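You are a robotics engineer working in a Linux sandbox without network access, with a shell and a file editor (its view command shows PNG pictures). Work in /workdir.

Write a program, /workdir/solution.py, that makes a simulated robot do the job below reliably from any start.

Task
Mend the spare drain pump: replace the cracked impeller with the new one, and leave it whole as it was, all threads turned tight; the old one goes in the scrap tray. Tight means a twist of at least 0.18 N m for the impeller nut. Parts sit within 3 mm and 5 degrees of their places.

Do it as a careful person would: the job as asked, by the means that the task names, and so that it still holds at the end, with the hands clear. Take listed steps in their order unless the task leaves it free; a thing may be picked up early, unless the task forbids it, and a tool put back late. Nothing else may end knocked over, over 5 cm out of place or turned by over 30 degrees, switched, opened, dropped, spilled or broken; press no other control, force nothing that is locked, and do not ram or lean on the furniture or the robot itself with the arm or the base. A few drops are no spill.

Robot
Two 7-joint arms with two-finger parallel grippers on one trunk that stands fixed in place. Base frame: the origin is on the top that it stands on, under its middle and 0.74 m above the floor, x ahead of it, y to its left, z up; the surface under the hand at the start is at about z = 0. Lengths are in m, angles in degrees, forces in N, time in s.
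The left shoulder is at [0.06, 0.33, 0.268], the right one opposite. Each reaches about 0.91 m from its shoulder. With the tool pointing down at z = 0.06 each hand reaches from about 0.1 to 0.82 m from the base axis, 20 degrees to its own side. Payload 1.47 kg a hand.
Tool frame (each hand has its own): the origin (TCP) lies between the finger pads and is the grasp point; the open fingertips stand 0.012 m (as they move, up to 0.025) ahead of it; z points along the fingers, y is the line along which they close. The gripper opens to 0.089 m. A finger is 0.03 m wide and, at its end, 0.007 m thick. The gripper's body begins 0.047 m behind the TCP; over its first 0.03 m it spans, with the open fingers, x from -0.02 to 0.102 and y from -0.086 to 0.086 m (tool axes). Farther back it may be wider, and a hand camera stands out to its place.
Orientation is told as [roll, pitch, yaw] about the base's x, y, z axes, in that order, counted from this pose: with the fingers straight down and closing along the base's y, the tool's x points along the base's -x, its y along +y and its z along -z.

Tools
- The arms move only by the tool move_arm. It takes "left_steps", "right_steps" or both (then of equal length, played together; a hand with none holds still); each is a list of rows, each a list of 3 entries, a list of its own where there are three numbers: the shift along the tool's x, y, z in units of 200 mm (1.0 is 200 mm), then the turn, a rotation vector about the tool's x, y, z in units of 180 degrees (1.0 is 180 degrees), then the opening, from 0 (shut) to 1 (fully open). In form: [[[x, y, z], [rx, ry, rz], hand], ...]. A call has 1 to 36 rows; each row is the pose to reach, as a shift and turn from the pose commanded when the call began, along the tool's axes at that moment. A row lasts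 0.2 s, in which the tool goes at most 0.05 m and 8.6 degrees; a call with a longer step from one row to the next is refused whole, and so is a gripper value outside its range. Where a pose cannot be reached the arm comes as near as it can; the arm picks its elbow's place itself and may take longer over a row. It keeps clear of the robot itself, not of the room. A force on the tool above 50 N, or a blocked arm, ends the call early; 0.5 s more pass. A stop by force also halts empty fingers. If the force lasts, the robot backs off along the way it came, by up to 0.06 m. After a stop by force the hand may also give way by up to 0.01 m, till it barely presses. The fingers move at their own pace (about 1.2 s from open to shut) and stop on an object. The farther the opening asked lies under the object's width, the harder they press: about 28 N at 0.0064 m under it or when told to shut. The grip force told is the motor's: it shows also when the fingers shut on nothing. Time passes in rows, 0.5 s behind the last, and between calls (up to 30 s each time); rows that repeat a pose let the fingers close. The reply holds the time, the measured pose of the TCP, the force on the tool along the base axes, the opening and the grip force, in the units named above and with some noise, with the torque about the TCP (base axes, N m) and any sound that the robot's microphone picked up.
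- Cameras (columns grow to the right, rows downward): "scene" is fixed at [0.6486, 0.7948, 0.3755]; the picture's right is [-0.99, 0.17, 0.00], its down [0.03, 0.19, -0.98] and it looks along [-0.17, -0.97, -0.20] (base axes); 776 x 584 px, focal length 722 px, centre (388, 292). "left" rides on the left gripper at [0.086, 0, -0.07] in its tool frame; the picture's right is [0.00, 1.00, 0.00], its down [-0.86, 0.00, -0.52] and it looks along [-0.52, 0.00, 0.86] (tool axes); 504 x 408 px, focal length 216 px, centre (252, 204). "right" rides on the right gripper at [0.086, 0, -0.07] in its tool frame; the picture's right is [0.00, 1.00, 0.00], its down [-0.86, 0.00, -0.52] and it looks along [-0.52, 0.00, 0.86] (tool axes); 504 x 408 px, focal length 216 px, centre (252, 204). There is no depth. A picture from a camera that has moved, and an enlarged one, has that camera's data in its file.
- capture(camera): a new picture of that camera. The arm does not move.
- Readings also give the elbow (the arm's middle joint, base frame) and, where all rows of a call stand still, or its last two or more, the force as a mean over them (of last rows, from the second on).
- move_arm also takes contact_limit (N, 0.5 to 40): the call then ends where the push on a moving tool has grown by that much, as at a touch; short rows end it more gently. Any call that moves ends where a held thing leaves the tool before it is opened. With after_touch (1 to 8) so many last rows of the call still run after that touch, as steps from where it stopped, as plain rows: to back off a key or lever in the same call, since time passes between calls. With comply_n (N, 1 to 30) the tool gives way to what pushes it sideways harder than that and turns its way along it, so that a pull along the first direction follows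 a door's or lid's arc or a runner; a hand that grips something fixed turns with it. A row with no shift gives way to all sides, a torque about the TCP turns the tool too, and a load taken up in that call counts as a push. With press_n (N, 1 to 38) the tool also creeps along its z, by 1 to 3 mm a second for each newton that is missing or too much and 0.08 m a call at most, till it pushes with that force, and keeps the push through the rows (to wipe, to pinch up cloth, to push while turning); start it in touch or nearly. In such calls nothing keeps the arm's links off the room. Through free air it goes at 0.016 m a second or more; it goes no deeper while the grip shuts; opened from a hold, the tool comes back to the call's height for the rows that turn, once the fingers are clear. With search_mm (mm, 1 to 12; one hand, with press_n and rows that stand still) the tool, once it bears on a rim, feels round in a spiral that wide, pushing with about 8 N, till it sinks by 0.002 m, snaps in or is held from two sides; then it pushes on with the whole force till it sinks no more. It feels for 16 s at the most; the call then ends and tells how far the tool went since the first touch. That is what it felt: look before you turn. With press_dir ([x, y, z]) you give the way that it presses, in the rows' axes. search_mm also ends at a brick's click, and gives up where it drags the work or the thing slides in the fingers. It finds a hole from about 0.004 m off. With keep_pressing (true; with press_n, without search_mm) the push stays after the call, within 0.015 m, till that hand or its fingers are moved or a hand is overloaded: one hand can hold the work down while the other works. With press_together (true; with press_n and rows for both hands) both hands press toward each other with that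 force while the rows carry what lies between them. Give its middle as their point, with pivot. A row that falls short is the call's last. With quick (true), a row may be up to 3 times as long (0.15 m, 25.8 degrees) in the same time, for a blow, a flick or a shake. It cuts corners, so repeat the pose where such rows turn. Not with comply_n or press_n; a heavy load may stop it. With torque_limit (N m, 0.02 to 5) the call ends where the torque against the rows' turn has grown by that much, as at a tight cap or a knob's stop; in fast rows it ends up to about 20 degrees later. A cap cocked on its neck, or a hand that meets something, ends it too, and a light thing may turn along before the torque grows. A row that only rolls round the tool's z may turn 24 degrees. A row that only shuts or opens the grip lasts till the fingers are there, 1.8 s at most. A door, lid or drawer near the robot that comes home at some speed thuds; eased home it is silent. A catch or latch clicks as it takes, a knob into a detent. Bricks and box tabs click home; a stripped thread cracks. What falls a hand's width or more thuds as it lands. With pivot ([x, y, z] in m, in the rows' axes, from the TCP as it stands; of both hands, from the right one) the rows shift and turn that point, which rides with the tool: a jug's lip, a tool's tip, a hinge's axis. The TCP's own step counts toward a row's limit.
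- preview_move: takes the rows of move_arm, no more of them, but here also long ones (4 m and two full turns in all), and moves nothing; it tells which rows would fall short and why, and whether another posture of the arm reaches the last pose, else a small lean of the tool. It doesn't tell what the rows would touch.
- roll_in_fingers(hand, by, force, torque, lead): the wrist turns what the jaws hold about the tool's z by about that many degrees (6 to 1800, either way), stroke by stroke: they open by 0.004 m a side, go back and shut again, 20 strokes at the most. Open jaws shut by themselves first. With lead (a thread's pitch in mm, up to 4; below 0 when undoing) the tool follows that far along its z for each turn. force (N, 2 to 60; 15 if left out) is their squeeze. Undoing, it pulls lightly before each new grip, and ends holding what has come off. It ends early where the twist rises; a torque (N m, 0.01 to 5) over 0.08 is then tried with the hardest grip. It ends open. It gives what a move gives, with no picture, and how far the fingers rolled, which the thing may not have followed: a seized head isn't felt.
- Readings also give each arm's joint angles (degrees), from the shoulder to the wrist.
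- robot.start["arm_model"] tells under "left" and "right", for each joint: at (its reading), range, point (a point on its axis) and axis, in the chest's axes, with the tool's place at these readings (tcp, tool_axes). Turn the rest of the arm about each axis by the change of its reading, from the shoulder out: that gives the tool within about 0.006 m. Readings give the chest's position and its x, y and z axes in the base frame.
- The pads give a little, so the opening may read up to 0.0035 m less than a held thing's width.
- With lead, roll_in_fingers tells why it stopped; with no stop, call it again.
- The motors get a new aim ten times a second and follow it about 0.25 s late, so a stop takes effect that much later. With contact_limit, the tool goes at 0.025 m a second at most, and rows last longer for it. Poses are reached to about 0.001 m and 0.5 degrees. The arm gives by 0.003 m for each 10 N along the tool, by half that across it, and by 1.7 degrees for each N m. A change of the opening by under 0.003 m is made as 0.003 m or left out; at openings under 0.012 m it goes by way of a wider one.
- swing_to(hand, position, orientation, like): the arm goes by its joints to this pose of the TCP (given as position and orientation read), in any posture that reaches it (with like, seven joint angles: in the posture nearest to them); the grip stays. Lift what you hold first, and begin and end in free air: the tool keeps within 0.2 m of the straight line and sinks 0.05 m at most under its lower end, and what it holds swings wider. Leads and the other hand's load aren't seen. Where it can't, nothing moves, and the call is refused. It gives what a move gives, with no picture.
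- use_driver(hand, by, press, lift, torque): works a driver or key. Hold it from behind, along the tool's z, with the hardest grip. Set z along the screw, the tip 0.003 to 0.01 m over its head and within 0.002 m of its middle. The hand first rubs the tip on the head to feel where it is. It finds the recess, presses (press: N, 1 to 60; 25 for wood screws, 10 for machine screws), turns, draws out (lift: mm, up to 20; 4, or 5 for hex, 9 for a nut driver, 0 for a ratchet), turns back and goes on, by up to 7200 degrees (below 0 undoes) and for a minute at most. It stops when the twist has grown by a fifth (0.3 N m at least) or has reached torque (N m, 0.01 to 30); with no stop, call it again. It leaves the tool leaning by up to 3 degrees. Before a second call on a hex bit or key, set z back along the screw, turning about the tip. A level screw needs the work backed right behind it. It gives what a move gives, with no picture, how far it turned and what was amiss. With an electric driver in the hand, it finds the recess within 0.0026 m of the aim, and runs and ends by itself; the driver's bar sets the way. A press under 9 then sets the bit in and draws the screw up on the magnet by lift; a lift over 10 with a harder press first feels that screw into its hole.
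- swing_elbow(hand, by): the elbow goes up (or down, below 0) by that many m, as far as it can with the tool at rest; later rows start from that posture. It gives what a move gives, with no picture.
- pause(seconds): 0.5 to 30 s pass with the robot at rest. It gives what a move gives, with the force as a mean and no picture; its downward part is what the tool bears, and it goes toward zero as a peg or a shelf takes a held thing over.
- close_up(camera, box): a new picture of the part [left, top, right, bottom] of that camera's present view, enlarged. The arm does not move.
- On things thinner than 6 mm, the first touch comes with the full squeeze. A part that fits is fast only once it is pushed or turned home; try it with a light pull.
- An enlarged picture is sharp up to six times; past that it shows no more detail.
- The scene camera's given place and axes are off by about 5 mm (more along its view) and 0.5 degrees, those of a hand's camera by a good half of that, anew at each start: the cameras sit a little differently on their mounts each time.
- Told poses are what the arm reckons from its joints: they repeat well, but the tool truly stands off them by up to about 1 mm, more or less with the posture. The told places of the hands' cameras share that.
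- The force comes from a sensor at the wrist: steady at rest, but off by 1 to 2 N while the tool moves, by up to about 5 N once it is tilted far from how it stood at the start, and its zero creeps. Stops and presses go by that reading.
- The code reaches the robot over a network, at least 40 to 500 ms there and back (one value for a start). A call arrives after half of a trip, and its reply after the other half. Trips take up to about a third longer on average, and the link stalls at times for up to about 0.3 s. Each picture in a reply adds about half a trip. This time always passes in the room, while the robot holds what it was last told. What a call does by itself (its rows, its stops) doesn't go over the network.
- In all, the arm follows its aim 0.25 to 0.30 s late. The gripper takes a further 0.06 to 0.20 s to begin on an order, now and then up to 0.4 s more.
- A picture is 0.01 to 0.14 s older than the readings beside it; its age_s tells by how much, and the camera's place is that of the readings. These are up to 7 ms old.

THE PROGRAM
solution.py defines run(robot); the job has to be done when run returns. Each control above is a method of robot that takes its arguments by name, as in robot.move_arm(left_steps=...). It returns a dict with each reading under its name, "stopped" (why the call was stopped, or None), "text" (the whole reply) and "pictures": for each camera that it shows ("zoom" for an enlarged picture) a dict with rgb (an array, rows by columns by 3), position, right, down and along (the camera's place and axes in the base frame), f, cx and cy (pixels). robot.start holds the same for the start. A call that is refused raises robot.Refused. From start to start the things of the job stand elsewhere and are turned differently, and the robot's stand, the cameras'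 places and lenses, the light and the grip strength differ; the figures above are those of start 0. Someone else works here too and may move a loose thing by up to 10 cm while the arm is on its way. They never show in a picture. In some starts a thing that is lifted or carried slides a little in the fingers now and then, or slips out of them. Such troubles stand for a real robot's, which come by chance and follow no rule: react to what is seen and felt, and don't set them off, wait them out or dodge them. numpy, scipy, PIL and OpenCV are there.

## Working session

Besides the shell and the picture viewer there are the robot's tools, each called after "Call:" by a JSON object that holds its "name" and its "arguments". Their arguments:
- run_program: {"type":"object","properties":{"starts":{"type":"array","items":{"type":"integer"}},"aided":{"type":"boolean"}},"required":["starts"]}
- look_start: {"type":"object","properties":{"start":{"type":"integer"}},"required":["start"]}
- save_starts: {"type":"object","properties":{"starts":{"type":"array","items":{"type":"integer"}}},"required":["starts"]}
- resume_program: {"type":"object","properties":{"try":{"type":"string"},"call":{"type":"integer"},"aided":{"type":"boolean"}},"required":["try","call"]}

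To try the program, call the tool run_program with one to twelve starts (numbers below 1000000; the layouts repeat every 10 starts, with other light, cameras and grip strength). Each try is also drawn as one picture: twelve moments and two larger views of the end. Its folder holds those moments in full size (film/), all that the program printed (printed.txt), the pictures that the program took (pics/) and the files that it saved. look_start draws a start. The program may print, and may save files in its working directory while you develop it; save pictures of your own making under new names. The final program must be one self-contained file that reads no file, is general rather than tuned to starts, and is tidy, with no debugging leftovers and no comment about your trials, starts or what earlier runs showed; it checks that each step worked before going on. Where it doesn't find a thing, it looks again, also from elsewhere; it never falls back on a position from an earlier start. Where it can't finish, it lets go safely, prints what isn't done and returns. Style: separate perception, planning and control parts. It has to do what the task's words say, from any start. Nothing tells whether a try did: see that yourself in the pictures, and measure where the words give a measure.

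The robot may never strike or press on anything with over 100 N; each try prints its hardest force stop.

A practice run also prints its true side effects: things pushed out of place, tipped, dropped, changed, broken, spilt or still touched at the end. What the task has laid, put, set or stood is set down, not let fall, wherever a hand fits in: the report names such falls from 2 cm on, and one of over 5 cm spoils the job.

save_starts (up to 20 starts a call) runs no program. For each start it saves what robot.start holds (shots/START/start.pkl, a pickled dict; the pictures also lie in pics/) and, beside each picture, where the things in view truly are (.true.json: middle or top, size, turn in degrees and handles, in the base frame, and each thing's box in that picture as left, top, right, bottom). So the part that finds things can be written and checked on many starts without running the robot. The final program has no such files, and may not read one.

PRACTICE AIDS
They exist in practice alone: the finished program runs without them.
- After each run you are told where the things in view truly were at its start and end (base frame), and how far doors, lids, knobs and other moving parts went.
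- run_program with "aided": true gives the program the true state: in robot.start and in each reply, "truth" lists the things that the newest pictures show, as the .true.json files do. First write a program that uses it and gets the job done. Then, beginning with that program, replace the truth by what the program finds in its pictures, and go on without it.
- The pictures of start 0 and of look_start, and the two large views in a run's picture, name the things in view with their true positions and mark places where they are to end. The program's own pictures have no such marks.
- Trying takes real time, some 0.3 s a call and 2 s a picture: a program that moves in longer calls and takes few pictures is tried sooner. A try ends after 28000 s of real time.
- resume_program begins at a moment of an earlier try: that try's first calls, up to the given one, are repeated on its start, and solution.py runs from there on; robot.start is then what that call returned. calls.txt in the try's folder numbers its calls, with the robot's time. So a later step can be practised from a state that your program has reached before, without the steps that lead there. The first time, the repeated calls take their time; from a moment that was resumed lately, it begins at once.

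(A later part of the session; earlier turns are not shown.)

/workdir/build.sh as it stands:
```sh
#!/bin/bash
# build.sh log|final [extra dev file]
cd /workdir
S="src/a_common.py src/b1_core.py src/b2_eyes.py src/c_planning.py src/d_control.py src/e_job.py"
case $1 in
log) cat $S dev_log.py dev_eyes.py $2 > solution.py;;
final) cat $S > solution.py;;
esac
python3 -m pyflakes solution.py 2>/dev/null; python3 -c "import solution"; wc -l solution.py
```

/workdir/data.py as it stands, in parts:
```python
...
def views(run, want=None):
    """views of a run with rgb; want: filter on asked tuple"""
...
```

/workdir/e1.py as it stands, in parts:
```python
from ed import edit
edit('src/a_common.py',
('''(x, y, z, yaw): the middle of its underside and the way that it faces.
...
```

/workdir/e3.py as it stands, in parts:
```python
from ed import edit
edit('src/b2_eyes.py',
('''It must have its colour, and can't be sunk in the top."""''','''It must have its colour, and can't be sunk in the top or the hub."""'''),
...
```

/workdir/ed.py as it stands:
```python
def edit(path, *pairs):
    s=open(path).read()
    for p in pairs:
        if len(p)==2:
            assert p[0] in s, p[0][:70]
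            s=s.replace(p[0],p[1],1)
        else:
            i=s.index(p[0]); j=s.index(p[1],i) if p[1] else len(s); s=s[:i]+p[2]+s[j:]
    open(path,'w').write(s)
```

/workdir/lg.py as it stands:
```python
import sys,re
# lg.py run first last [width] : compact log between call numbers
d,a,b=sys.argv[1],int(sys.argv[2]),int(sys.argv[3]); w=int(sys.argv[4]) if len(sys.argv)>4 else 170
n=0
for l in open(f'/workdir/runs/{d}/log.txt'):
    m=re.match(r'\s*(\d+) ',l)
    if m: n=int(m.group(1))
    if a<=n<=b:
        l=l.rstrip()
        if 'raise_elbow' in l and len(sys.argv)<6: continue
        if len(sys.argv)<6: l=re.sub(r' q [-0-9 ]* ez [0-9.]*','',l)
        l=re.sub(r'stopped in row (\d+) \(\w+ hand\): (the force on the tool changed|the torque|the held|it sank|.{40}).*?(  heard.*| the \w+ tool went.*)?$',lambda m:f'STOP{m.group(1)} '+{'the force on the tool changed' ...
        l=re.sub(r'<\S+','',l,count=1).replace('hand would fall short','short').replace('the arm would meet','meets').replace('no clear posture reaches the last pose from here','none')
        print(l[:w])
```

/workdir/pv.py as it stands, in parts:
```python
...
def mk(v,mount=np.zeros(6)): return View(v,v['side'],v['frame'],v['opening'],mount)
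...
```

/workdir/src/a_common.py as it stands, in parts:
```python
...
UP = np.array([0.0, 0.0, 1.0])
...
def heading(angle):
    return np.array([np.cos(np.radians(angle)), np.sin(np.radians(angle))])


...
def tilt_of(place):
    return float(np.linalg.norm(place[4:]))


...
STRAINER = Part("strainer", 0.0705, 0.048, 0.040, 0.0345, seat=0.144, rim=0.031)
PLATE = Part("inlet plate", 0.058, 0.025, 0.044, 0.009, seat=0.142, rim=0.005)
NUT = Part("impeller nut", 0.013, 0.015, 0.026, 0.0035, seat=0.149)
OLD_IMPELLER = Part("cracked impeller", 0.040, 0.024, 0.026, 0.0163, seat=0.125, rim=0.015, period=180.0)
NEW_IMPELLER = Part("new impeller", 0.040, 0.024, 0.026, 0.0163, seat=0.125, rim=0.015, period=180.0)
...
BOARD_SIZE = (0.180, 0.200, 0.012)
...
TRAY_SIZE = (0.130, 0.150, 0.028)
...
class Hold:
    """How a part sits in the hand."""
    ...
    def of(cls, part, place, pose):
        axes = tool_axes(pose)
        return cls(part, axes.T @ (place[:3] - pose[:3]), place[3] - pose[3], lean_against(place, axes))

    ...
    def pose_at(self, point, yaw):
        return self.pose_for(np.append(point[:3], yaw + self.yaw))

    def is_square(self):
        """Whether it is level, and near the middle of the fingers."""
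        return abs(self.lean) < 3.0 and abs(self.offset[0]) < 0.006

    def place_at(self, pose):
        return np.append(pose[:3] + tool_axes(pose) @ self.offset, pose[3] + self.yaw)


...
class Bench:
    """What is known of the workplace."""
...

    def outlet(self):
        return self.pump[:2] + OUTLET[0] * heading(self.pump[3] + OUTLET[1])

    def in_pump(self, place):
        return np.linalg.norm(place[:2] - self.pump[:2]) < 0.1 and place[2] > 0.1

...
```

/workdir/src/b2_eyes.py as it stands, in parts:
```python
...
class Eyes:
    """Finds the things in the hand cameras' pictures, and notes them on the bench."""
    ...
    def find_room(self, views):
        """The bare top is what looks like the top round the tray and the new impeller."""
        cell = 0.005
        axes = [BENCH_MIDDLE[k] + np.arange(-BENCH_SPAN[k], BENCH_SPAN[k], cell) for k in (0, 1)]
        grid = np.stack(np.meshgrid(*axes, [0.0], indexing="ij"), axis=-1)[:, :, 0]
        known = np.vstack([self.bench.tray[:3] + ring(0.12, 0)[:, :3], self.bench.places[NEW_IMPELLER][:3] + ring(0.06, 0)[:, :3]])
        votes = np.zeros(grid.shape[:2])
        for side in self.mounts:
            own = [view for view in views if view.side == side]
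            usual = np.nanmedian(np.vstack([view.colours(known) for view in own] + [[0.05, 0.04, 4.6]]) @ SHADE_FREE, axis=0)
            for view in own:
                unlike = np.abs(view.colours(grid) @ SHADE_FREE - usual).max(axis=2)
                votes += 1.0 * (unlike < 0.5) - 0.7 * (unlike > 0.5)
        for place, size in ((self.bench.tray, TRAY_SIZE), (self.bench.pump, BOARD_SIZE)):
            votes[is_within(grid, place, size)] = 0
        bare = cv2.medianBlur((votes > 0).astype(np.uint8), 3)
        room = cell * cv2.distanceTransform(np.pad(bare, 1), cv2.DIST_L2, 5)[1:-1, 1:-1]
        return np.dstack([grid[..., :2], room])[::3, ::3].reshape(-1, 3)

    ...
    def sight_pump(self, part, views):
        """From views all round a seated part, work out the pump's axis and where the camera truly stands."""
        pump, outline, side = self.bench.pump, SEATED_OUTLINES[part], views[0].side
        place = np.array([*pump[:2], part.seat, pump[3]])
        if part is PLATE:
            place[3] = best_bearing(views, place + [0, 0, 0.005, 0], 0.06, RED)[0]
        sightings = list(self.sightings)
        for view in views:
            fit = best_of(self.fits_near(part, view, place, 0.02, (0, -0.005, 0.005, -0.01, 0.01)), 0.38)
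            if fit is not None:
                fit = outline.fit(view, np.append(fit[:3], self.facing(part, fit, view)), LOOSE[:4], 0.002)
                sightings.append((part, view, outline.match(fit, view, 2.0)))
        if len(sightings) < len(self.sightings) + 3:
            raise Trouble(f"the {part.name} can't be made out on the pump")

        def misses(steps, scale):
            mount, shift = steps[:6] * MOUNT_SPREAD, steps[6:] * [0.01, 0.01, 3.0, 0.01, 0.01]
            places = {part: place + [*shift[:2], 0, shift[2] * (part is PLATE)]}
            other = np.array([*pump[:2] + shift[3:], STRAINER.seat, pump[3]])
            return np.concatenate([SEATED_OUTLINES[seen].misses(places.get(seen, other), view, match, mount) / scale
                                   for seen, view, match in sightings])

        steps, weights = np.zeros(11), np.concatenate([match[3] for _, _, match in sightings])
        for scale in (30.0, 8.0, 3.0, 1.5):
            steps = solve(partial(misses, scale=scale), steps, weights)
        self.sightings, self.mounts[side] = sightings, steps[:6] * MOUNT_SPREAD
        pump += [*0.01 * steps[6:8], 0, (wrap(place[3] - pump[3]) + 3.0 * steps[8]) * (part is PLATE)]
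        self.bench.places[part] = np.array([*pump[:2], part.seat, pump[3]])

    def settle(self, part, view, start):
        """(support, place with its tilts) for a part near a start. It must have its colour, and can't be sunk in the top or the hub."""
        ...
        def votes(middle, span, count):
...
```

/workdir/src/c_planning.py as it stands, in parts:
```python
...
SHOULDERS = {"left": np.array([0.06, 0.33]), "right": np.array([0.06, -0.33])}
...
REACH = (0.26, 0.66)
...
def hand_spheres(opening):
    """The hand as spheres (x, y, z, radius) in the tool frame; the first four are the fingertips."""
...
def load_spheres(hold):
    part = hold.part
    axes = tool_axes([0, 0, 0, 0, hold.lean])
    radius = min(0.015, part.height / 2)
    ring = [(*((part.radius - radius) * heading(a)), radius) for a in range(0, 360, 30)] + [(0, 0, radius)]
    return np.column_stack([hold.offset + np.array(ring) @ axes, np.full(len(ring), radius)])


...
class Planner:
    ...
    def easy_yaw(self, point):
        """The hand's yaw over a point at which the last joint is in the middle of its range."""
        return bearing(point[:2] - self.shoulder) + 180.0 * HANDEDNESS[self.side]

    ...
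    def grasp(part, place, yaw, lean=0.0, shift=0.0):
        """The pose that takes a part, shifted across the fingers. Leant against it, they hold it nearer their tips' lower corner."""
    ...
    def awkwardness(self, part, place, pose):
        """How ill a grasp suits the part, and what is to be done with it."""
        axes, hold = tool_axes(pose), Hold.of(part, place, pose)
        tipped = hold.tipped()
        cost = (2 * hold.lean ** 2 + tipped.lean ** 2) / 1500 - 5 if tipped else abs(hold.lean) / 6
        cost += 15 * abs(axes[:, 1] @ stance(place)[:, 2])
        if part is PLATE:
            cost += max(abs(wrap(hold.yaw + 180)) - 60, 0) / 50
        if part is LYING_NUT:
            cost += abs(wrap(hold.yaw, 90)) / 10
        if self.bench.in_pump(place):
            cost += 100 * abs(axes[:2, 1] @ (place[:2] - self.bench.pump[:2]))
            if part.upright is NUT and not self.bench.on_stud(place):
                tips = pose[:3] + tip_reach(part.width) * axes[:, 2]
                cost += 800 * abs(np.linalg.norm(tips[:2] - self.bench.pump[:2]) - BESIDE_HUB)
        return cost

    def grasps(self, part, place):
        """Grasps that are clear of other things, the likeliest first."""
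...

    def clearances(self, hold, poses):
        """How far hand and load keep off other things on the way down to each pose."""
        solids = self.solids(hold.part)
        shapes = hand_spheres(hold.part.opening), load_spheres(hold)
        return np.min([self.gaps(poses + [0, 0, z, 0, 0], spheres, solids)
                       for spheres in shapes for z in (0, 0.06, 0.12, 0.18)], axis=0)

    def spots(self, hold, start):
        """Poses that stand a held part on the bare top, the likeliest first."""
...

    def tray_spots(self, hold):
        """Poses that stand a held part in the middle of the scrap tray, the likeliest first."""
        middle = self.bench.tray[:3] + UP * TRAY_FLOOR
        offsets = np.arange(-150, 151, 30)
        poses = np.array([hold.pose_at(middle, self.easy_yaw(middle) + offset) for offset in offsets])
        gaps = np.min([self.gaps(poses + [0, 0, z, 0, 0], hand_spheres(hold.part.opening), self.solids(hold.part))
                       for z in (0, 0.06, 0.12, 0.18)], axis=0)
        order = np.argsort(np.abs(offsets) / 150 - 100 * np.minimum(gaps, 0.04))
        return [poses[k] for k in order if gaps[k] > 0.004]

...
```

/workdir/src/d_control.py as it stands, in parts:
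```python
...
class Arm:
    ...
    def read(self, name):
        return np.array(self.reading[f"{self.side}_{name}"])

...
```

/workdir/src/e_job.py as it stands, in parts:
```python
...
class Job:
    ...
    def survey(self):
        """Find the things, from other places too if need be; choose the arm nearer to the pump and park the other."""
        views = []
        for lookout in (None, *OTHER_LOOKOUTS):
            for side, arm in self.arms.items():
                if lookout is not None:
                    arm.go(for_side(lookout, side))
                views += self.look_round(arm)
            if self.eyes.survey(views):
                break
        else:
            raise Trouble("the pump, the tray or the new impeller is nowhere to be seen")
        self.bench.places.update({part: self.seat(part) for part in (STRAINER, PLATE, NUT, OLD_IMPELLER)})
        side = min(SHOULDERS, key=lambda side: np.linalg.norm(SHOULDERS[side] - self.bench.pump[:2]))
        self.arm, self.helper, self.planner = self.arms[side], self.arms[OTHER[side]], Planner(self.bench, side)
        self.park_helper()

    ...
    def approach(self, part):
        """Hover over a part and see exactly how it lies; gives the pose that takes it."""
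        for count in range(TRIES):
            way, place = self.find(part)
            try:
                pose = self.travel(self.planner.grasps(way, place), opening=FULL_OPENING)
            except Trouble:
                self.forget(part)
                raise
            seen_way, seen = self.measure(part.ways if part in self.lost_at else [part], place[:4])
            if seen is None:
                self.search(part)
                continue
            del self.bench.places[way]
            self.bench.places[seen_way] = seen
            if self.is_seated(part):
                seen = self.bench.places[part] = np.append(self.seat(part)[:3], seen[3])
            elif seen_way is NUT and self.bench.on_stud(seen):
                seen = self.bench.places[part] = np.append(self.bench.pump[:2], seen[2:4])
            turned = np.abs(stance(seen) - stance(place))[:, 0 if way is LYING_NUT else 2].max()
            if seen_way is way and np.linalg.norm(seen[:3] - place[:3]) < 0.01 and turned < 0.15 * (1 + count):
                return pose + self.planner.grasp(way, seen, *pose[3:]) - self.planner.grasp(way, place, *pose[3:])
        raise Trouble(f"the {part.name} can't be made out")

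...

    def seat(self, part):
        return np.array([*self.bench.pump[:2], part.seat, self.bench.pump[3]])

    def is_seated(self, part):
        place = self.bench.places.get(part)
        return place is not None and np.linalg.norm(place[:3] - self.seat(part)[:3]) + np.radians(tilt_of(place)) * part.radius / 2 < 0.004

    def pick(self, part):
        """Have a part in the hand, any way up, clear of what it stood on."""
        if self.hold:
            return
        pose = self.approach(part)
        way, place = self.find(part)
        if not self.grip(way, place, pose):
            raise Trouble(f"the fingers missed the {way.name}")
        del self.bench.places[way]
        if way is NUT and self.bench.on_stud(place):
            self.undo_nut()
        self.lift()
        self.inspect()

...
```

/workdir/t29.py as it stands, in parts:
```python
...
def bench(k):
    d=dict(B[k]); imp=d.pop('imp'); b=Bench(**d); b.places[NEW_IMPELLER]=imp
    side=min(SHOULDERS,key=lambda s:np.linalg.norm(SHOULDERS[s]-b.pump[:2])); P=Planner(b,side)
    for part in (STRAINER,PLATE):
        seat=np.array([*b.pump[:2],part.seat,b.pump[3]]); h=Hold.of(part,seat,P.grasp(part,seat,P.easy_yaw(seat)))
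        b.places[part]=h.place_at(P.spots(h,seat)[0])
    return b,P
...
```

```bash
cd /workdir && cat t29.py | head -30; cat > t42.py <<'E'
from pv import *
import pickle,sys
exec(open('src/c_planning.py').read())
def load(run):
    f=f'/tmp/b_{run}.pkl'
    if os.path.exists(f): 
        b=Bench(); d=pickle.load(open(f,'rb')); b.pump,b.tray,b.leaflet,b.room=d; return b
    V=data.views(run,lambda a:a[0]=='survey'); b=Bench(); Eyes(b).survey([mk(v) for v in V]); b.places={}
    pickle.dump((b.pump,b.tray,b.leaflet,b.room),open(f,'wb')); return b
if __name__=='__main__':
    b=load('034_start75'); P=Planner(b,'left')
    b.places={STRAINER:np.array([.33,.315,0,0]),PLATE:np.array([.51,.33,0,0]),NUT:np.array([.285,0,0,0]),OLD_IMPELLER:np.array([.191,-.15,.004,0])}
    h=Hold(NEW_IMPELLER,np.array([.0094,0,.0412]),121,-12)
    for p in P.spots(h,np.array([-.043,-.234,0.04,0])): print(p)
    for pl in ([-.043,-.234,0,0],[.06,-.089,0,0],[.05,-.121,0,0]):
        print(pl,[(round(g[3]),round(g[4])) for g in P.grasps(NEW_IMPELLER,np.array(pl,float))][:24])
    im=np.zeros((700,900,3),np.uint8); px=lambda p:(int(450-p[1]*700),int(600-p[0]*700))
    for x,y,r in b.room: cv2.circle(im,px((x,y)),5,(0,150,0) if r>.052 else (60,60,60) if r>0 else (0,0,0),-1)
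    for p,q in b.places.items(): cv2.circle(im,px(q),int(p.radius*700),(255,255,255),1)
    cv2.circle(im,px(b.pump),50,(0,150,255),2); cv2.circle(im,px(b.leaflet),5,(255,0,255),2)
    Image.fromarray(im).save('pics/s1.png')
E
python3 t42.py
```

```text
from pv import *
import pickle,time
exec(open('/workdir/src/c_planning.py').read())
B=pickle.load(open('benches.pkl','rb'))
def bench(k):
    d=dict(B[k]); imp=d.pop('imp'); b=Bench(**d); b.places[NEW_IMPELLER]=imp
    side=min(SHOULDERS,key=lambda s:np.linalg.norm(SHOULDERS[s]-b.pump[:2])); P=Planner(b,side)
    for part in (STRAINER,PLATE):
        seat=np.array([*b.pump[:2],part.seat,b.pump[3]]); h=Hold.of(part,seat,P.grasp(part,seat,P.easy_yaw(seat)))
        b.places[part]=h.place_at(P.spots(h,seat)[0])
    return b,P
if __name__=='__main__':
  ims=[]
  for k in sorted(B):
    b,P=bench(k); out=[]
    im=np.zeros((460,600,3),np.uint8); px=lambda p:(int(300-p[1]*500),int(400-p[0]*500))
    for x,y,r in b.room: cv2.circle(im,px((x,y)),3,(0,int(min(r,.1)*1500)+60,0) if r>0 else (60,0,0),-1)
    for p,q in b.places.items(): cv2.circle(im,px(q),int(p.radius*500),(255,255,255),1)
    cv2.circle(im,px(b.pump),35,(0,150,255),2)
    for way,to,col in ((UPTURNED_NUT,LYING_NUT,(255,255,0)),(LYING_NUT,NUT,(255,0,255))):
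      for lean in (60,45):
        h=Hold.of(way,np.zeros(4),P.grasp(way,np.zeros(4),0,-18)).tipped(to,lean); S=P.spots(h,b.pump); out.append(len(S))
        for s in S[:3] if lean==60 else (): cv2.line(im,px(s),px(backed(s,.25)),col,1); cv2.circle(im,px(s),4,col,-1)
    print(k,out); ims.append(im)
  grid(ims,cols=4,scale=0.66,labels=[str(k) for k in sorted(B)])
[  0.06    -0.0894   0.0423  90.     -12.    ]
[  0.2994  -0.2699   0.0423 171.8014 -12.    ]
[  0.2544  -0.2999   0.0423 167.1985 -12.    ]
[-0.043, -0.234, 0, 0] [(-60, -12), (240, -12), (260, -12), (-100, -12), (-40, -18), (-80, -12), (160, 38), (140, 48), (160, 48), (180, 48), (160, 28), (-20, -28), (40, 38), (140, 38), (180, 38)]
[0.06, -0.089, 0, 0] [(110, -12), (90, -12), (110, -18), (90, -18), (130, -12), (70, -18), (130, -18), (130, -28), (150, -28), (50, -28), (70, -12), (-30, 28), (150, -18), (-30, 38), (-30, 48), (-10, 38), (-50, 28), (230, 28), (-10, 48)]
[0.05, -0.121, 0, 0] [(129, -12), (69, -12), (149, -12), (49, -18), (129, -18), (169, -12), (149, -18), (-11, 12), (109, -12), (49, -12), (9, 12), (189, -12), (169, -18), (69, -18), (-11, 20), (229, 20), (-31, 12), (-31, 20), (-51, 20), (189, -18), (229, 12), (9, 20), (-31, 28), (-11, 28)]
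```

View /workdir/pics/s1.png

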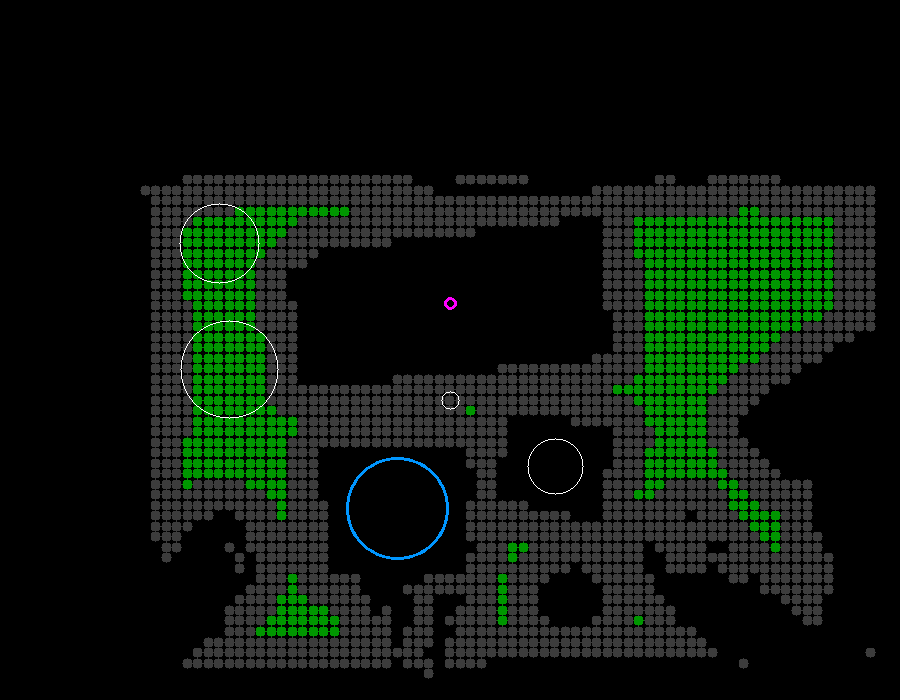

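```bash
cd /workdir && python3 - <<'E'
from ed import edit
edit('src/c_planning.py',
('    def clearances(self, hold, poses):','    def tray_spots(self, hold):','''    def landings(self, hold, points, offsets):
        """For each turn off the easy yaw and each point: the pose that stands a held part there, and how clear the way down is."""
        poses = np.array([hold.pose_at(point, self.easy_yaw(point) + offset) for offset in offsets for point in points])
        solids, shapes = self.solids(hold.part), (hand_spheres(hold.part.opening), load_spheres(hold))
        gaps = np.min([self.gaps(poses + [0, 0, z, 0, 0], spheres, solids) for spheres in shapes for z in (0, 0.06, 0.12, 0.18)], axis=0)
        return poses.reshape(len(offsets), -1, 5), gaps.reshape(len(offsets), -1)

    def spots(self, hold, start):
        """Poses that stand a held part on the bare top, the likeliest first: near, clear, and where it can be taken squarely again."""
        part, room, offsets = hold.part, self.bench.room, np.array([0, 60, -60, 120, -120])
        distance = np.linalg.norm(room[:, :2] - self.shoulder, axis=1)
        room = room[(room[:, 2] > part.radius + 0.012) & (distance > REACH[0]) & (distance < REACH[1])]
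        if not len(room):
            return []
        points = room * [1, 1, 0]
        poses, gaps = self.landings(hold, points, offsets)
        gaps = np.minimum(gaps, room[:, 2] - part.radius + 0.01)
        square = Hold.of(part.upright, np.zeros(4), self.grasp(part.upright, np.zeros(4), 0.0))
        cramped = self.landings(square, points, offsets)[1].max(axis=0) < 0.01
        to_start, to_pump, to_helper = (np.linalg.norm(room[:, :2] - xy[:2], axis=1) for xy in (start, self.bench.pump, self.other_shoulder))
        costs = 0.7 * to_start + 0.3 * to_pump + 2 * np.maximum(0.4 - to_helper, 0) + 2 * cramped \\
            + np.abs(offsets)[:, None] / 3000 - 12 * np.minimum(gaps, 0.04)
        chosen = []
        for pose in poses[gaps > 0.012][np.argsort(costs[gaps > 0.012])]:
            if len(chosen) < 12 and all(np.linalg.norm(pose[:2] - other[:2]) > 0.04 for other in chosen):
                chosen.append(pose)
        return chosen

'''),
("if tipped else abs(hold.lean) / 6\n","if tipped else abs(hold.lean) / 6 + 3 * (not hold.is_square())\n"))
edit('src/b2_eyes.py',
('''        self.bench.places[part] = np.array([*pump[:2], part.seat, pump[3]])

    def settle''','''        self.bench.places.update({inner: self.bench.seat(inner) for inner, at in self.bench.places.items() if self.bench.in_pump(at)})

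    def settle'''),
('''        place = np.array([*pump[:2], part.seat, pump[3]])
        if part is PLATE:''','''        place = self.bench.seat(part)
        if part is PLATE:'''),
('''        for place, size in ((self.bench.tray, TRAY_SIZE), (self.bench.pump, BOARD_SIZE)):
''','''        votes[np.linalg.norm(grid - self.bench.places[NEW_IMPELLER][:3], axis=2) < NEW_IMPELLER.radius + 0.025] = 1
        for place, size in ((self.bench.tray, TRAY_SIZE), (self.bench.pump, BOARD_SIZE)):
'''),
('"""The bare top is what looks like the top round the tray and the new impeller."""','"""The bare top is what looks like the top round the tray and the new impeller, and what lies under the impeller."""'))
edit('src/a_common.py',
('''    def outlet(self):''','''    def seat(self, part):
        return np.array([*self.pump[:2], part.seat, self.pump[3]])

    def is_seated(self, part):
        place = self.places.get(part)
        return place is not None and np.linalg.norm(place[:3] - self.seat(part)[:3]) + np.radians(tilt_of(place)) * part.radius / 2 < 0.004

    def outlet(self):'''))
edit('src/e_job.py',('    def seat(self, part):','    def pick(self, part):',''))
s=open('src/e_job.py').read().replace('self.seat(','self.bench.seat(').replace('self.is_seated(','self.bench.is_seated(')
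open('src/e_job.py','w').write(s)
E
rm /tmp/b_*.pkl; time python3 t42.py; grep -n "clearances" src/*.py
```

```text
[  0.0445  -0.1497   0.0423 148.2101 -12.    ]
[  0.075   -0.1044   0.0423  91.9749 -12.    ]
[ -0.0294  -0.1798   0.0423  19.992  -12.    ]
[  0.2994  -0.2699   0.0423 171.8014 -12.    ]
[  0.0144  -0.1803   0.0423 204.9575 -12.    ]
[ -0.0005  -0.1346   0.0423 142.6476 -12.    ]
[  0.03    -0.1044   0.0423  86.0548 -12.    ]
[  0.0595  -0.1953   0.0423 210.     -12.    ]
[  0.2544  -0.2999   0.0423 167.1985 -12.    ]
[-0.043, -0.234, 0, 0] [(-60, -12), (240, -12), (260, -12), (-100, -12), (-40, -18), (-80, -12), (160, 38), (140, 48), (160, 48), (180, 48), (160, 28), (-20, -28), (40, 38), (140, 38), (180, 38)]
[0.06, -0.089, 0, 0] [(110, -12), (90, -12), (110, -18), (90, -18), (130, -12), (70, -18), (130, -18), (130, -28), (150, -28), (50, -28), (70, -12), (-30, 28), (150, -18), (-30, 38), (-30, 48), (-10, 38), (-50, 28), (230, 28), (-10, 48)]
[0.05, -0.121, 0, 0] [(129, -12), (69, -12), (149, -12), (49, -18), (129, -18), (169, -12), (149, -18), (-11, 12), (109, -12), (49, -12), (9, 12), (189, -12), (169, -18), (69, -18), (-11, 20), (229, 20), (-31, 12), (-31, 20), (-51, 20), (189, -18), (229, 12), (9, 20), (-31, 28), (-11, 28)]
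real	0m6.579s
user	0m6.603s
sys	0m0.208s
```

```bash
cd /workdir && sed -i 's|3 \* (not hold.is_square())|3 * (abs(hold.lean) > 3)|' src/c_planning.py && cat > t43.py <<'E'
from t42 import *
import time
for k in range(int(sys.argv[1]),81,2):
    run=f'034_start{k}'; b=load(run)
    imp=np.array([float(x) for x in open(f'runs/{run}/log.txt').read().split('bench True')[1].split('\n')[0].split('[')[-1].strip(' ]').split()])
    side=min(SHOULDERS,key=lambda s:np.linalg.norm(SHOULDERS[s]-b.pump[:2])); P=Planner(b,side); b.places={NEW_IMPELLER:imp}
    out=[]
    for part in (STRAINER,PLATE,NUT):
        seat=b.seat(part); h=Hold.of(part,seat,P.grasp(part,seat,P.easy_yaw(seat))); t=time.time(); S=P.spots(h,seat); t=time.time()-t
        b.places[part]=h.place_at(S[0]); out.append((b.places[part][:2].round(2).tolist(),len(S),round(t,1)))
    print(k,out,[round(P.grasps(p,b.places[p])[0][4]) for p in (STRAINER,PLATE,NUT)])
    b.places[OLD_IMPELLER]=b.tray+[0,0,.004,0]; del b.places[NEW_IMPELLER]; res=[]
    for d in [np.zeros(2)]+[r*heading(a) for r in (.05,.09) for a in range(0,360,45)]:
        p=imp+[*d,0,0]
        if min((s[:,:3]@(p[:3]+UP*.01)-s[:,3]).max() for s in P.solids())<0.042: continue
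        G=P.grasps(NEW_IMPELLER,p)
        if not G: res.append(f'NONE{p[:2].round(2)}'); continue
        if abs(G[0][4])<1: res.append('0'); continue
        h=Hold.of(NEW_IMPELLER,p,G[0]); S=P.spots(h,p)
        if not S: res.append(f'{G[0][4]:.0f}>NOSPOT'); continue
        q=h.place_at(S[0]); G2=P.grasps(NEW_IMPELLER,q)
        res.append(f'{G[0][4]:.0f}>{G2[0][4]:.0f}@{q[0]:.2f},{q[1]:.2f}')
    print('   ',*res,flush=True)
E
python3 t43.py 71 > /tmp/a.txt & python3 t43.py 72 > /tmp/b.txt; wait; cat /tmp/a.txt /tmp/b.txt
```

```text
71 [([0.33, 0.21], 12, 0.4), ([0.3, 0.06], 11, 0.7), ([0.33, 0.36], 12, 1.7)] [0, 0, 0]
    -12>0@0.48,0.21 0 0 -12>0@0.48,0.21 0 0 0 -18>0@0.48,0.21 0 -12>0@0.48,0.21 0
73 [([0.33, 0.3], 10, 0.3), ([0.3, 0.15], 5, 0.5), ([0.3, 0.05], 12, 1.4)] [0, 0, 0]
    0 0 0 -12>0@0.50,0.27 -12>0@0.50,0.24 0 0 -12>0@0.50,0.27
75 [([0.33, 0.32], 4, 0.1), ([0.51, 0.33], 4, 0.3), ([0.26, 0.0], 9, 1.2)] [0, 0, 0]
    0 0 -12>0@0.05,-0.15 -12>0@0.05,-0.15 -12>0@0.05,-0.15 -12>0@0.05,-0.15 0 0 0 0 -18>0@0.06,-0.13 -12>0@0.05,-0.15 -12>0@0.05,-0.15
77 [([0.33, 0.18], 12, 0.5), ([0.42, 0.33], 12, 0.7), ([0.48, 0.18], 12, 1.9)] [0, 0, 0]
    0 0 0 0 0 -12>0@0.06,-0.13 0
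79 [([0.32, 0.26], 12, 0.3), ([0.5, 0.24], 8, 0.5), ([0.36, 0.38], 12, 1.6)] [0, 0, 0]
    -12>0@0.29,0.11 0 -12>0@0.29,0.11 -18>0@0.29,0.11 -12>0@0.29,0.11 0 0 0 -12>0@0.29,0.11 -28>0@0.45,0.36 -12>0@0.29,0.11 0 -12>0@0.29,0.11
72 [([0.33, 0.3], 6, 0.1), ([0.51, 0.33], 4, 0.3), ([0.29, 0.14], 12, 1.4)] [0, 0, 0]
    -12>0@0.29,0.06 0 -18>0@0.29,0.03 -18>0@0.29,0.03 -18>0@0.29,0.03 -12>0@0.29,0.06 0 0 -18>0@0.29,0.03 0 0
74 [([0.33, 0.12], 12, 0.5), ([0.39, 0.29], 11, 0.7), ([0.48, 0.12], 12, 1.8)] [0, 0, 0]
    0 0 0 -12>0@0.51,0.21 -12>0@0.51,0.21 0 -12>0@0.51,0.21 0 0 -18>0@0.51,0.21 0 -28>0@0.53,0.21
76 [([0.35, 0.17], 12, 0.5), ([0.39, 0.33], 12, 0.8), ([0.3, 0.02], 12, 2.0)] [0, 0, 0]
    0 0 -12>0@0.50,0.15 -12>0@0.50,0.15 0 0 -12>0@0.50,0.15 -12>0@0.50,0.15 -18>0@0.50,0.15 0 -12>0@0.50,0.15
78 [([0.33, 0.17], 12, 0.4), ([0.3, 0.02], 11, 0.7), ([0.48, 0.15], 12, 1.8)] [0, 0, 0]
    0 0 0 0 0 0 -12>0@0.42,0.30 0
80 [([0.42, -0.34], 9, 0.2), ([0.57, -0.4], 5, 0.4), ([0.59, -0.13], 12, 1.4)] [0, 0, 0]
    0 0 0 0 0 0 0 0 0 0 0
```

```bash
cd /workdir && cat > t44.py <<'E'
from t42 import *
import time
for k in range(int(sys.argv[1]),81,2):
    run=f'034_start{k}'; b=load(run)
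    imp=np.array([float(x) for x in open(f'runs/{run}/log.txt').read().split('bench True')[1].split('\n')[0].split('[')[-1].strip(' ]').split()])
    side=min(SHOULDERS,key=lambda s:np.linalg.norm(SHOULDERS[s]-b.pump[:2])); P=Planner(b,side); b.places={NEW_IMPELLER:imp}
    for part in (STRAINER,PLATE,NUT):
        seat=b.seat(part); h=Hold.of(part,seat,P.grasp(part,seat,P.easy_yaw(seat))); b.places[part]=h.place_at(P.spots(h,seat)[0])
    b.places[OLD_IMPELLER]=b.tray+[0,0,.004,0]; del b.places[NEW_IMPELLER]
    for part in (NUT,PLATE,STRAINER):
      home=b.places.pop(part); res=[]
      for d in [r*heading(a) for r in (.06,.1) for a in range(0,360,45)]:
        p=home+[*d,0,0]
        if min((s[:,:3]@(p[:3]+UP*.01)-s[:,3]).max() for s in P.solids())<part.radius+.002: continue
        if b.room[np.linalg.norm(b.room[:,:2]-p[:2],axis=1).argmin(),2]<0.01: continue
        G=P.grasps(part,p)
        if not G: res.append(f'NONE{p[:2].round(2)}'); continue
        h=Hold.of(part,p,G[0])
        if h.is_square(): res.append('0'); continue
        S=P.spots(h,p)
        if not S: res.append(f'{G[0][4]:.0f}>NOSPOT'); continue
        q=h.place_at(S[0]); G2=P.grasps(part,q)
        res.append(f'{G[0][4]:.0f}>{G2[0][4]:.0f}{"" if Hold.of(part,q,G2[0]).is_square() else "BAD"}')
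      print(k,part.name,*res,flush=True)
E
python3 t44.py 71 > /tmp/a.txt & python3 t44.py 72 > /tmp/b.txt; wait; cat /tmp/a.txt /tmp/b.txt
```

```text
71 impeller nut 0 0 0 0 0 0>0 0 0 -12>0 0>0 0
71 inlet plate
71 strainer 0 0 0 0 0 0 -12>0
73 impeller nut 0 -12>0 0>0 0>0 0 0
73 inlet plate 0
73 strainer 0 0 0 0 0 0 0 0 0 0 -12>0 -12>0
75 impeller nut 0 0 -12>0 0 0 0
75 inlet plate 0 0 0 0 0 0 0 0 12>0
75 strainer 0 0 0 0 0 0 0 0 -12>0 -12>0
77 impeller nut 0 0 0 0 0>0 0 -12>0 0 0 0 0 0 -12>0 0>0
77 inlet plate 0 0 0 0 0 0 0 0 0 0 0
77 strainer 0 0 0 0 0 0 0
79 impeller nut 0 0 0 0 0>0 0
79 inlet plate 0 0 0 0 0 0 0 0 0 0
79 strainer 0 0 0 0 0 0 0 0 0 -12>0 -18>0
72 impeller nut 0>0 0 -12>0 0>0 0 0 -18>0 0
72 inlet plate 0 0 0 0 0 0 0 0 0
72 strainer 0 0 0 0 0 0 0 0 -12>0 -12>0
74 impeller nut 0 0 0 0 0>0 0 0>0 0 0 0 0 0 0>0 0>0
74 inlet plate 0 0 0 0 0 0 0 0 0 0 0
74 strainer 0 0 0 0 0 0 0 0
76 impeller nut 0>0 0 0 0>0 0 0 0 0 0
76 inlet plate 0 0 0 0 0 0 0 0 0 0 0
76 strainer 0 0 0 0 0 0 0 0 0
78 impeller nut 0 0 0 0 0>0 0 0 0 0 0 0 0 0 -12>0
78 inlet plate 0
78 strainer 0 0 0 0 0 0 0 0 0
80 impeller nut 0 0 0 0 0 0 0 0
80 inlet plate 0 0 0 0 0 0 0
80 strainer 0 0 0 0 0 0 0 0 0 0
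```

```bash
cd /workdir && ./build.sh log && python3 lg.py 034_start77 214 246 175 | cut -c1-175 | head -50
```

```text
1956 solution.py
214 408.6 l grip 6 contact=5 p 0.3308 0.18 0.058 o -0.1 0.0 151.2 F -0.3 0.2 0.0 Tz 0.01 w 0.0621 g 0.0 |
215 410.5 l grip 1 p 0.3308 0.1801 0.0579 o -0.1 0.0 150.9 F -0.2 0.3 -0.1 Tz 0.02 w 0.0391 g 26.9 |
216 411.9 l lift 4 p 0.3305 0.1787 0.0742 o -0.1 0.1 150.9 F -0.1 0.2 -1.2 Tz 0.0 w 0.0391 g 26.8 |
217 412.8 l lift 1 p 0.3309 0.1799 0.0989 o -0.1 0.1 150.8 F 0.0 0.1 -1.2 Tz 0.0 w 0.0391 g 27.3 |
      hold [ 0.0005 -0.      0.0572] 75.9 0.0 change [ 0.0005 -0.     -0.0009] -0.0 [np.float64(0.74)] true None
220 416.0 l travel 12 p 0.13 0.0799 0.2582 o -0.1 0.0 103.9 F -0.1 0.2 -1.0 Tz 0.01 w 0.0391 g 26.6 |
      hold [ 0.     -0.      0.0576] 75.9 0.0 change [-0.0005  0.      0.0005] 0.0 [np.float64(0.67)] true None
222 417.0 l bring 1 p 0.1307 0.0809 0.2336 o -0.1 0.0 104.1 F 0.0 0.2 -1.0 Tz 0.01 w 0.0391 g 26.6 |
223 421.9 l lower 25 contact=4 p 0.1303 0.0798 0.2059 o 0.0 0.1 104.1 F -0.3 0.5 0.3 Tz 0.01 w 0.0384 g 24.7 | STOP22 touch
224 428.1 l wiggle 22 press_n=6 torque_=0.15 p 0.1302 0.0796 0.2059 o 0.0 0.1 104.2 F -0.8 2.2 4.4 Tz -0.05 w 0.0384 g 25.6 |
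225 429.5 l lower 6 contact=4 p 0.13 0.0807 0.2061 o 0.1 0.3 104.2 F -0.7 -1.8 0.0 Tz 0.0 w 0.0384 g 24.9 | STOP4 touch
226 446.7 l feel_round 2 press_n=8 search_=4 p 0.1296 0.0803 0.2058 o 0.1 -0.4 105.4 F 1.6 -0.3 7.7 Tz -0.01 w 0.0384 g 25.2 |  the left tool went since the first touch: [-0.0
227 447.5 l feel_round 1 p 0.1294 0.0801 0.206 o -0.1 -0.2 105.4 F 3.5 -1.7 3.9 Tz 0.0 w 0.0384 g 25.4 |
228 448.6 l lower 6 contact=4 p 0.1295 0.0801 0.206 o 0.0 -0.1 105.5 F 2.1 -1.4 0.2 Tz 0.01 w 0.0384 g 24.7 | STOP3 touch
229 458.5 l wiggle 36 press_n=6 torque_=0.15 p 0.1296 0.08 0.2058 o 0.1 0.2 99.3 F 1.2 -0.4 5.4 Tz -0.01 w 0.0384 g 25.7 |
230 459.5 l wiggle 7 press_n=6 torque_=0.15 p 0.1297 0.0802 0.206 o 0.0 0.1 99.8 F 0.8 -0.6 0.4 Tz 0.01 w 0.0384 g 25.4 | STOP3 torque
231 460.7 l lower 6 contact=4 p 0.1296 0.0801 0.2059 o 0.0 0.1 99.8 F 1.0 -0.4 0.3 Tz 0.0 w 0.0384 g 25.0 | STOP3 touch
232 478.0 l feel_round 2 press_n=8 search_=4 p 0.1294 0.0779 0.2059 o -0.3 -1.2 101.6 F 6.7 15.2 11.1 Tz -0.01 w 0.0384 g 24.9 |  the left tool went since the first touch: [0.
233 479.0 l feel_round 2 p 0.1297 0.0793 0.2057 o 0.1 0.1 101.7 F 3.5 6.8 2.6 Tz -0.02 w 0.0384 g 25.2 |
234 480.1 l lower 6 contact=4 p 0.1297 0.0795 0.2058 o 0.1 0.2 101.8 F 2.3 3.4 1.7 Tz 0.0 w 0.0384 g 24.4 | STOP3 touch
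235 480.9 l relax 1 p 0.1298 0.0794 0.2057 o 0.0 0.3 101.4 F 2.4 6.2 3.0 Tz 0.02 w 0.0384 g 25.3 |
236 481.7 l relax 1 p 0.1298 0.0794 0.2057 o 0.0 0.4 101.4 F 2.4 6.1 3.0 Tz 0.01 w 0.0384 g 24.8 |
237 482.8 l relax 2 p 0.1298 0.0794 0.2057 o 0.0 0.4 101.4 F 2.4 6.1 2.9 Tz 0.01 w 0.0384 g 25.1 |
238 484.4 l lift 5 p 0.1287 0.078 0.2219 o 0.2 0.9 101.3 F 0.1 0.3 -1.3 Tz 0.0 w 0.0384 g 24.9 |
239 485.2 l lift 1 p 0.1293 0.0793 0.2655 o 0.5 0.4 101.8 F 0.0 0.4 -1.2 Tz 0.0 w 0.0384 g 25.3 |
241 488.9 l travel 14 p 0.3302 0.1788 0.1168 o 0.3 0.4 150.9 F 0.1 0.2 -1.3 Tz 0.0 w 0.038 g 23.6 |
      hold [ 0.     -0.      0.0638] 75.9 0.0 change [0.     0.     0.0062] -0.0 [np.float64(0.74)] true None
243 489.9 l set_down 1 p 0.3301 0.1786 0.0817 o 0.2 -0.1 150.8 F -0.1 0.1 -0.8 Tz 0.01 w 0.038 g 24.0 |
244 491.9 l lower 8 contact=4 p 0.3297 0.1793 0.064 o 0.2 -0.1 150.8 F -0.1 0.3 0.3 Tz -0.01 w 0.038 g 24.5 | STOP7 touch
245 493.5 l release 3 p 0.3297 0.1788 0.1246 o 0.2 0.0 150.8 F 0.2 0.4 0.4 Tz 0.0 w 0.0623 g 0.0 |
Trouble: the strainer does not go in.
```

Call:
{"name": "run_program", "arguments": {"starts": [75]}}

```text
start 75: the program ran to its end; ended at 1959 s after 975 calls; force stops 0; side effects: none; picture: runs/035_start75/film.png
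truly, at the start (base frame, m): new impeller middle [0.0, -0.17, 0.012], turned 152.0 degrees; inlet plate middle [0.126, 0.08, 0.155], turned -90.0 degrees; pump strainer middle [0.13, 0.08, 0.168], turned -90.0 degrees; scrap tray inside top [0.192, -0.151, 0.004], turned -102.0 degrees; drain pump leaflet middle [0.424, -0.006, 0.133], turned -83.0 degrees
truly, at the end (base frame, m): new impeller middle [0.13, 0.08, 0.137], turned -90.0 degrees; inlet plate middle [0.386, 0.311, 0.013], turned 34.0 degrees; impeller nut middle [0.13, 0.08, 0.157], turned 36.0 degrees; pump strainer middle [0.13, 0.08, 0.168], turned 133.0 degrees; cracked impeller middle [0.19, -0.15, 0.016], turned -60.0 degrees; scrap tray inside top [0.192, -0.151, 0.004], turned -102.0 degrees; drain pump leaflet middle [0.424, -0.006, 0.133], turned -83.0 degrees
fit_strainer 215 Trouble: the fingers missed the strainer.
fit_strainer 461 Trouble: the strainer is nowhere to be seen.
fit_strainer 709 Trouble: the strainer can't be made out.
fit_strainer 773 Trouble: the strainer is nowhere to be seen.
withdraw 975 The pump is mended.
```

```bash
cd /workdir && grep -n "===\|Trouble" runs/035_start75/log.txt; python3 lg.py 035_start75 186 240 175 | cut -c1-175 | head -90
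```

```text
1:=== survey call 0 t 0
10:=== sight_strainer call 15 t 26.9
18:=== strainer_off call 29 t 40.0
34:=== sight_plate call 47 t 68.0
43:=== plate_off call 62 t 82.5
57:=== nut_off call 77 t 108.5
91:=== scrap_impeller call 112 t 211.7
110:=== fit_impeller call 133 t 235.3
128:=== fit_nut call 152 t 268.0
164:=== fit_plate call 189 t 366.3
182:=== fit_strainer call 208 t 401.9
189:Trouble: the fingers missed the strainer.
401:Trouble: the strainer is nowhere to be seen.
455:Trouble: the strainer is nowhere to be seen.
612:Trouble: the strainer can't be made out.
668:Trouble: the strainer is nowhere to be seen.
834:=== withdraw call 974 t 1956.7
186 363.2 l tighten_nut 3 p 0.1301 0.0799 0.1774 o -0.2 0.0 -10.0 F -2.6 -4.1 -0.4 Tz 0.23 w 0.0252 g 27.4 |
187 364.5 l tighten_nut 3 p 0.1304 0.08 0.1773 o -0.2 0.1 -12.9 F -0.6 -0.8 -0.2 Tz 0.4 w 0.0255 g 27.4 |
188 366.3 l release 3 p 0.1305 0.081 0.2376 o -0.3 0.1 -13.6 F -0.5 -0.6 -0.4 Tz -0.02 w 0.0484 g 0.1 |
      measure impeller nut [  0.1306   0.0798   0.149  180.1814] 0.88 true None
=== fit_plate call 189 t 366.3
191 375.2 l travel 34 p 0.5088 0.3335 0.0919 o 0.0 0.0 -179.7 F -0.8 -0.4 -0.5 Tz -0.01 w 0.0884 g 0.1 |
      measure inlet plate [  0.5106   0.3295   0.     354.5821] 0.85 true None
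193 377.1 l grip 3 p 0.5094 0.3313 0.0562 o 0.1 0.0 -179.6 F -0.2 -0.4 -0.5 Tz -0.01 w 0.0663 g 0.0 |
194 378.9 l grip 6 contact=5 p 0.5098 0.3306 0.0324 o 0.1 0.0 -179.7 F -0.5 0.0 -0.5 Tz -0.01 w 0.0663 g 0.1 |
195 381.0 l grip 1 p 0.5098 0.3305 0.0326 o 0.1 0.0 -179.6 F -0.5 0.0 -0.1 Tz 0.0 w 0.0437 g 26.9 |
196 382.4 l lift 4 p 0.5103 0.3292 0.0481 o 0.1 0.0 179.8 F -0.4 -0.6 -1.2 Tz -0.02 w 0.0437 g 27.1 |
197 383.3 l lift 1 p 0.5108 0.3295 0.0722 o -0.1 0.0 180.0 F -0.3 -0.5 -1.3 Tz -0.01 w 0.0437 g 27.4 |
      hold [ 0.0004 -0.      0.0317] 173.6 0.0 change [ 0.0004 -0.     -0.0005] -1.0 [np.float64(0.68)] true None
200 391.1 l travel 34 p 0.1304 0.0798 0.2238 o 0.2 0.0 6.6 F -0.7 -0.6 -1.1 Tz -0.01 w 0.0437 g 26.5 |
      hold [ 0.0006 -0.      0.0312] 173.6 0.0 change [ 0.0001  0.     -0.0004] 0.0 [np.float64(0.75)] true None
203 393.2 l bring 1 p 0.1313 0.0801 0.1973 o 0.2 0.0 6.7 F -0.6 -0.3 -1.0 Tz -0.01 w 0.0437 g 27.3 |
204 397.6 l lower 20 contact=4 p 0.1307 0.0796 0.1745 o 0.1 0.0 6.7 F -0.4 -0.6 -0.2 Tz 0.0 w 0.0437 g 27.1 | STOP19 touch
205 399.0 l fit 4 press_n=8 p 0.1309 0.0788 0.1745 o -0.1 0.0 6.7 F -0.8 -0.7 6.9 Tz 0.05 w 0.0437 g 27.4 |
206 399.9 l relax 1 p 0.1307 0.0799 0.1742 o -0.1 0.0 6.6 F -0.4 -1.2 1.6 Tz 0.0 w 0.0437 g 27.5 |
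207 401.9 l release 3 p 0.1302 0.0802 0.2331 o -0.1 -0.1 6.6 F -0.3 -0.5 -0.1 Tz -0.02 w 0.066 g 0.0 |
      measure inlet plate [  0.1305   0.0799   0.142  179.7343] 0.82 true None
=== fit_strainer call 208 t 401.9
210 409.5 l travel 30 p 0.3309 0.3153 0.1176 o -0.1 -0.1 176.5 F -0.4 -0.3 -0.4 Tz -0.01 w 0.0889 g 0.0 |
      measure strainer [  0.3303   0.3153  -0.     314.1603] 0.82 true None
212 411.7 l grip 3 p 0.3296 0.3156 0.0812 o -0.1 -0.1 177.0 F -0.7 -0.4 -0.6 Tz -0.01 w 0.0619 g 0.0 |
213 413.6 l grip 6 contact=5 p 0.3312 0.3154 0.0579 o -0.1 0.0 177.0 F -0.4 -0.3 -0.2 Tz -0.01 w 0.0619 g 0.1 |
214 415.4 l grip 1 p 0.3311 0.3153 0.0578 o -0.1 0.0 176.7 F -0.6 -0.4 -0.3 Tz -0.01 w 0.0 g 14.8 |
215 417.7 l grip 3 p 0.33 0.3154 0.1182 o -0.1 0.1 176.7 F -0.6 -0.5 -0.1 Tz -0.01 w 0.0624 g 0.0 |
Trouble: the fingers missed the strainer.
217 420.2 l travel 5 p 0.33 0.3153 0.1184 o -0.1 0.0 176.7 F -0.3 -0.5 -0.3 Tz -0.01 w 0.0884 g 0.0 |
      measure strainer [  0.334    0.3072  -0.0058 314.1608  -0.0472   1.2981] 0.18 true None
      suspects strainer [ 0.1817  0.4441  0.0032 -0.0099] [0.2007 0.4348 0.0038 0.0018] [ 0.299   0.5262  0.0031 -0.0004] true None
      measure strainer [  0.1998   0.4274   0.0311 314.1629  -6.675    9.6773] 0.26 true None
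      measure strainer [  0.1882   0.444    0.0105 314.1594  -1.2081   0.4312] 0.3 true None
      measure strainer [  0.3106   0.5315   0.0209 314.1638   0.0552  -0.2468] 0.35 true None
224 432.3 l travel 5 p 0.3305 0.3156 0.3002 o -0.1 0.2 176.7 F -0.6 -0.4 -0.2 Tz -0.01 w 0.0884 g 0.1 |
      suspects strainer [0.1868 0.1467 0.1439 0.0045] [0.1693 0.1103 0.1437 0.0027] [ 0.1921  0.12    0.1546 -0.0054] true None
      measure strainer [  0.1622   0.1205   0.1444 314.157    6.4805  -1.1549] 0.57 true None
      measure strainer [  0.1605   0.1134   0.144  314.1598] 0.58 true None
      measure upturned strainer [  0.1658   0.1266   0.1343 314.1635   8.3056  -0.5722] 0.5 true None
231 446.2 l travel 8 p 0.3307 0.3152 0.2991 o 0.0 0.0 -62.8 F -0.5 -0.2 -0.4 Tz -0.01 w 0.0884 g 0.1 |
      suspects strainer [ 0.0023 -0.2729  0.003   0.0006] [0.1469 0.1118 0.1435 0.0068] [0.1518 0.1399 0.1549 0.    ] true None
      measure strainer [  0.0048  -0.291    0.0275 314.1616  -1.0671  -0.2934] 0.13 true None
235 456.4 l travel 36 p 0.1605 0.1141 0.3012 o 0.0 0.0 54.6 F -0.8 -0.2 -0.3 Tz -0.01 w 0.0884 g 0.0 |
236 457.4 l travel 2 p 0.1602 0.1133 0.2623 o 0.1 0.1 54.7 F -1.0 -0.2 -0.2 Tz -0.01 w 0.0884 g 0.1 |
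      measure strainer [  0.147    0.0967   0.144  314.1599] 0.28 true None
      suspects strainer [0.1382 0.0698 0.1441 0.0168] [ 0.2467  0.3034  0.0036 -0.0043] [0.1326 0.072  0.1546 0.0007] true None
      measure strainer [  0.1488   0.0753   0.1363 314.1576  -0.3316 -24.0652] 0.35 true None
      measure upturned strainer [  0.2381   0.2978   0.0149 314.1597  -0.3761   0.8434] 0.28 true None
      measure strainer [  0.1439   0.088    0.1522 314.1595  22.2764 -24.6073] 0.3 true None
```

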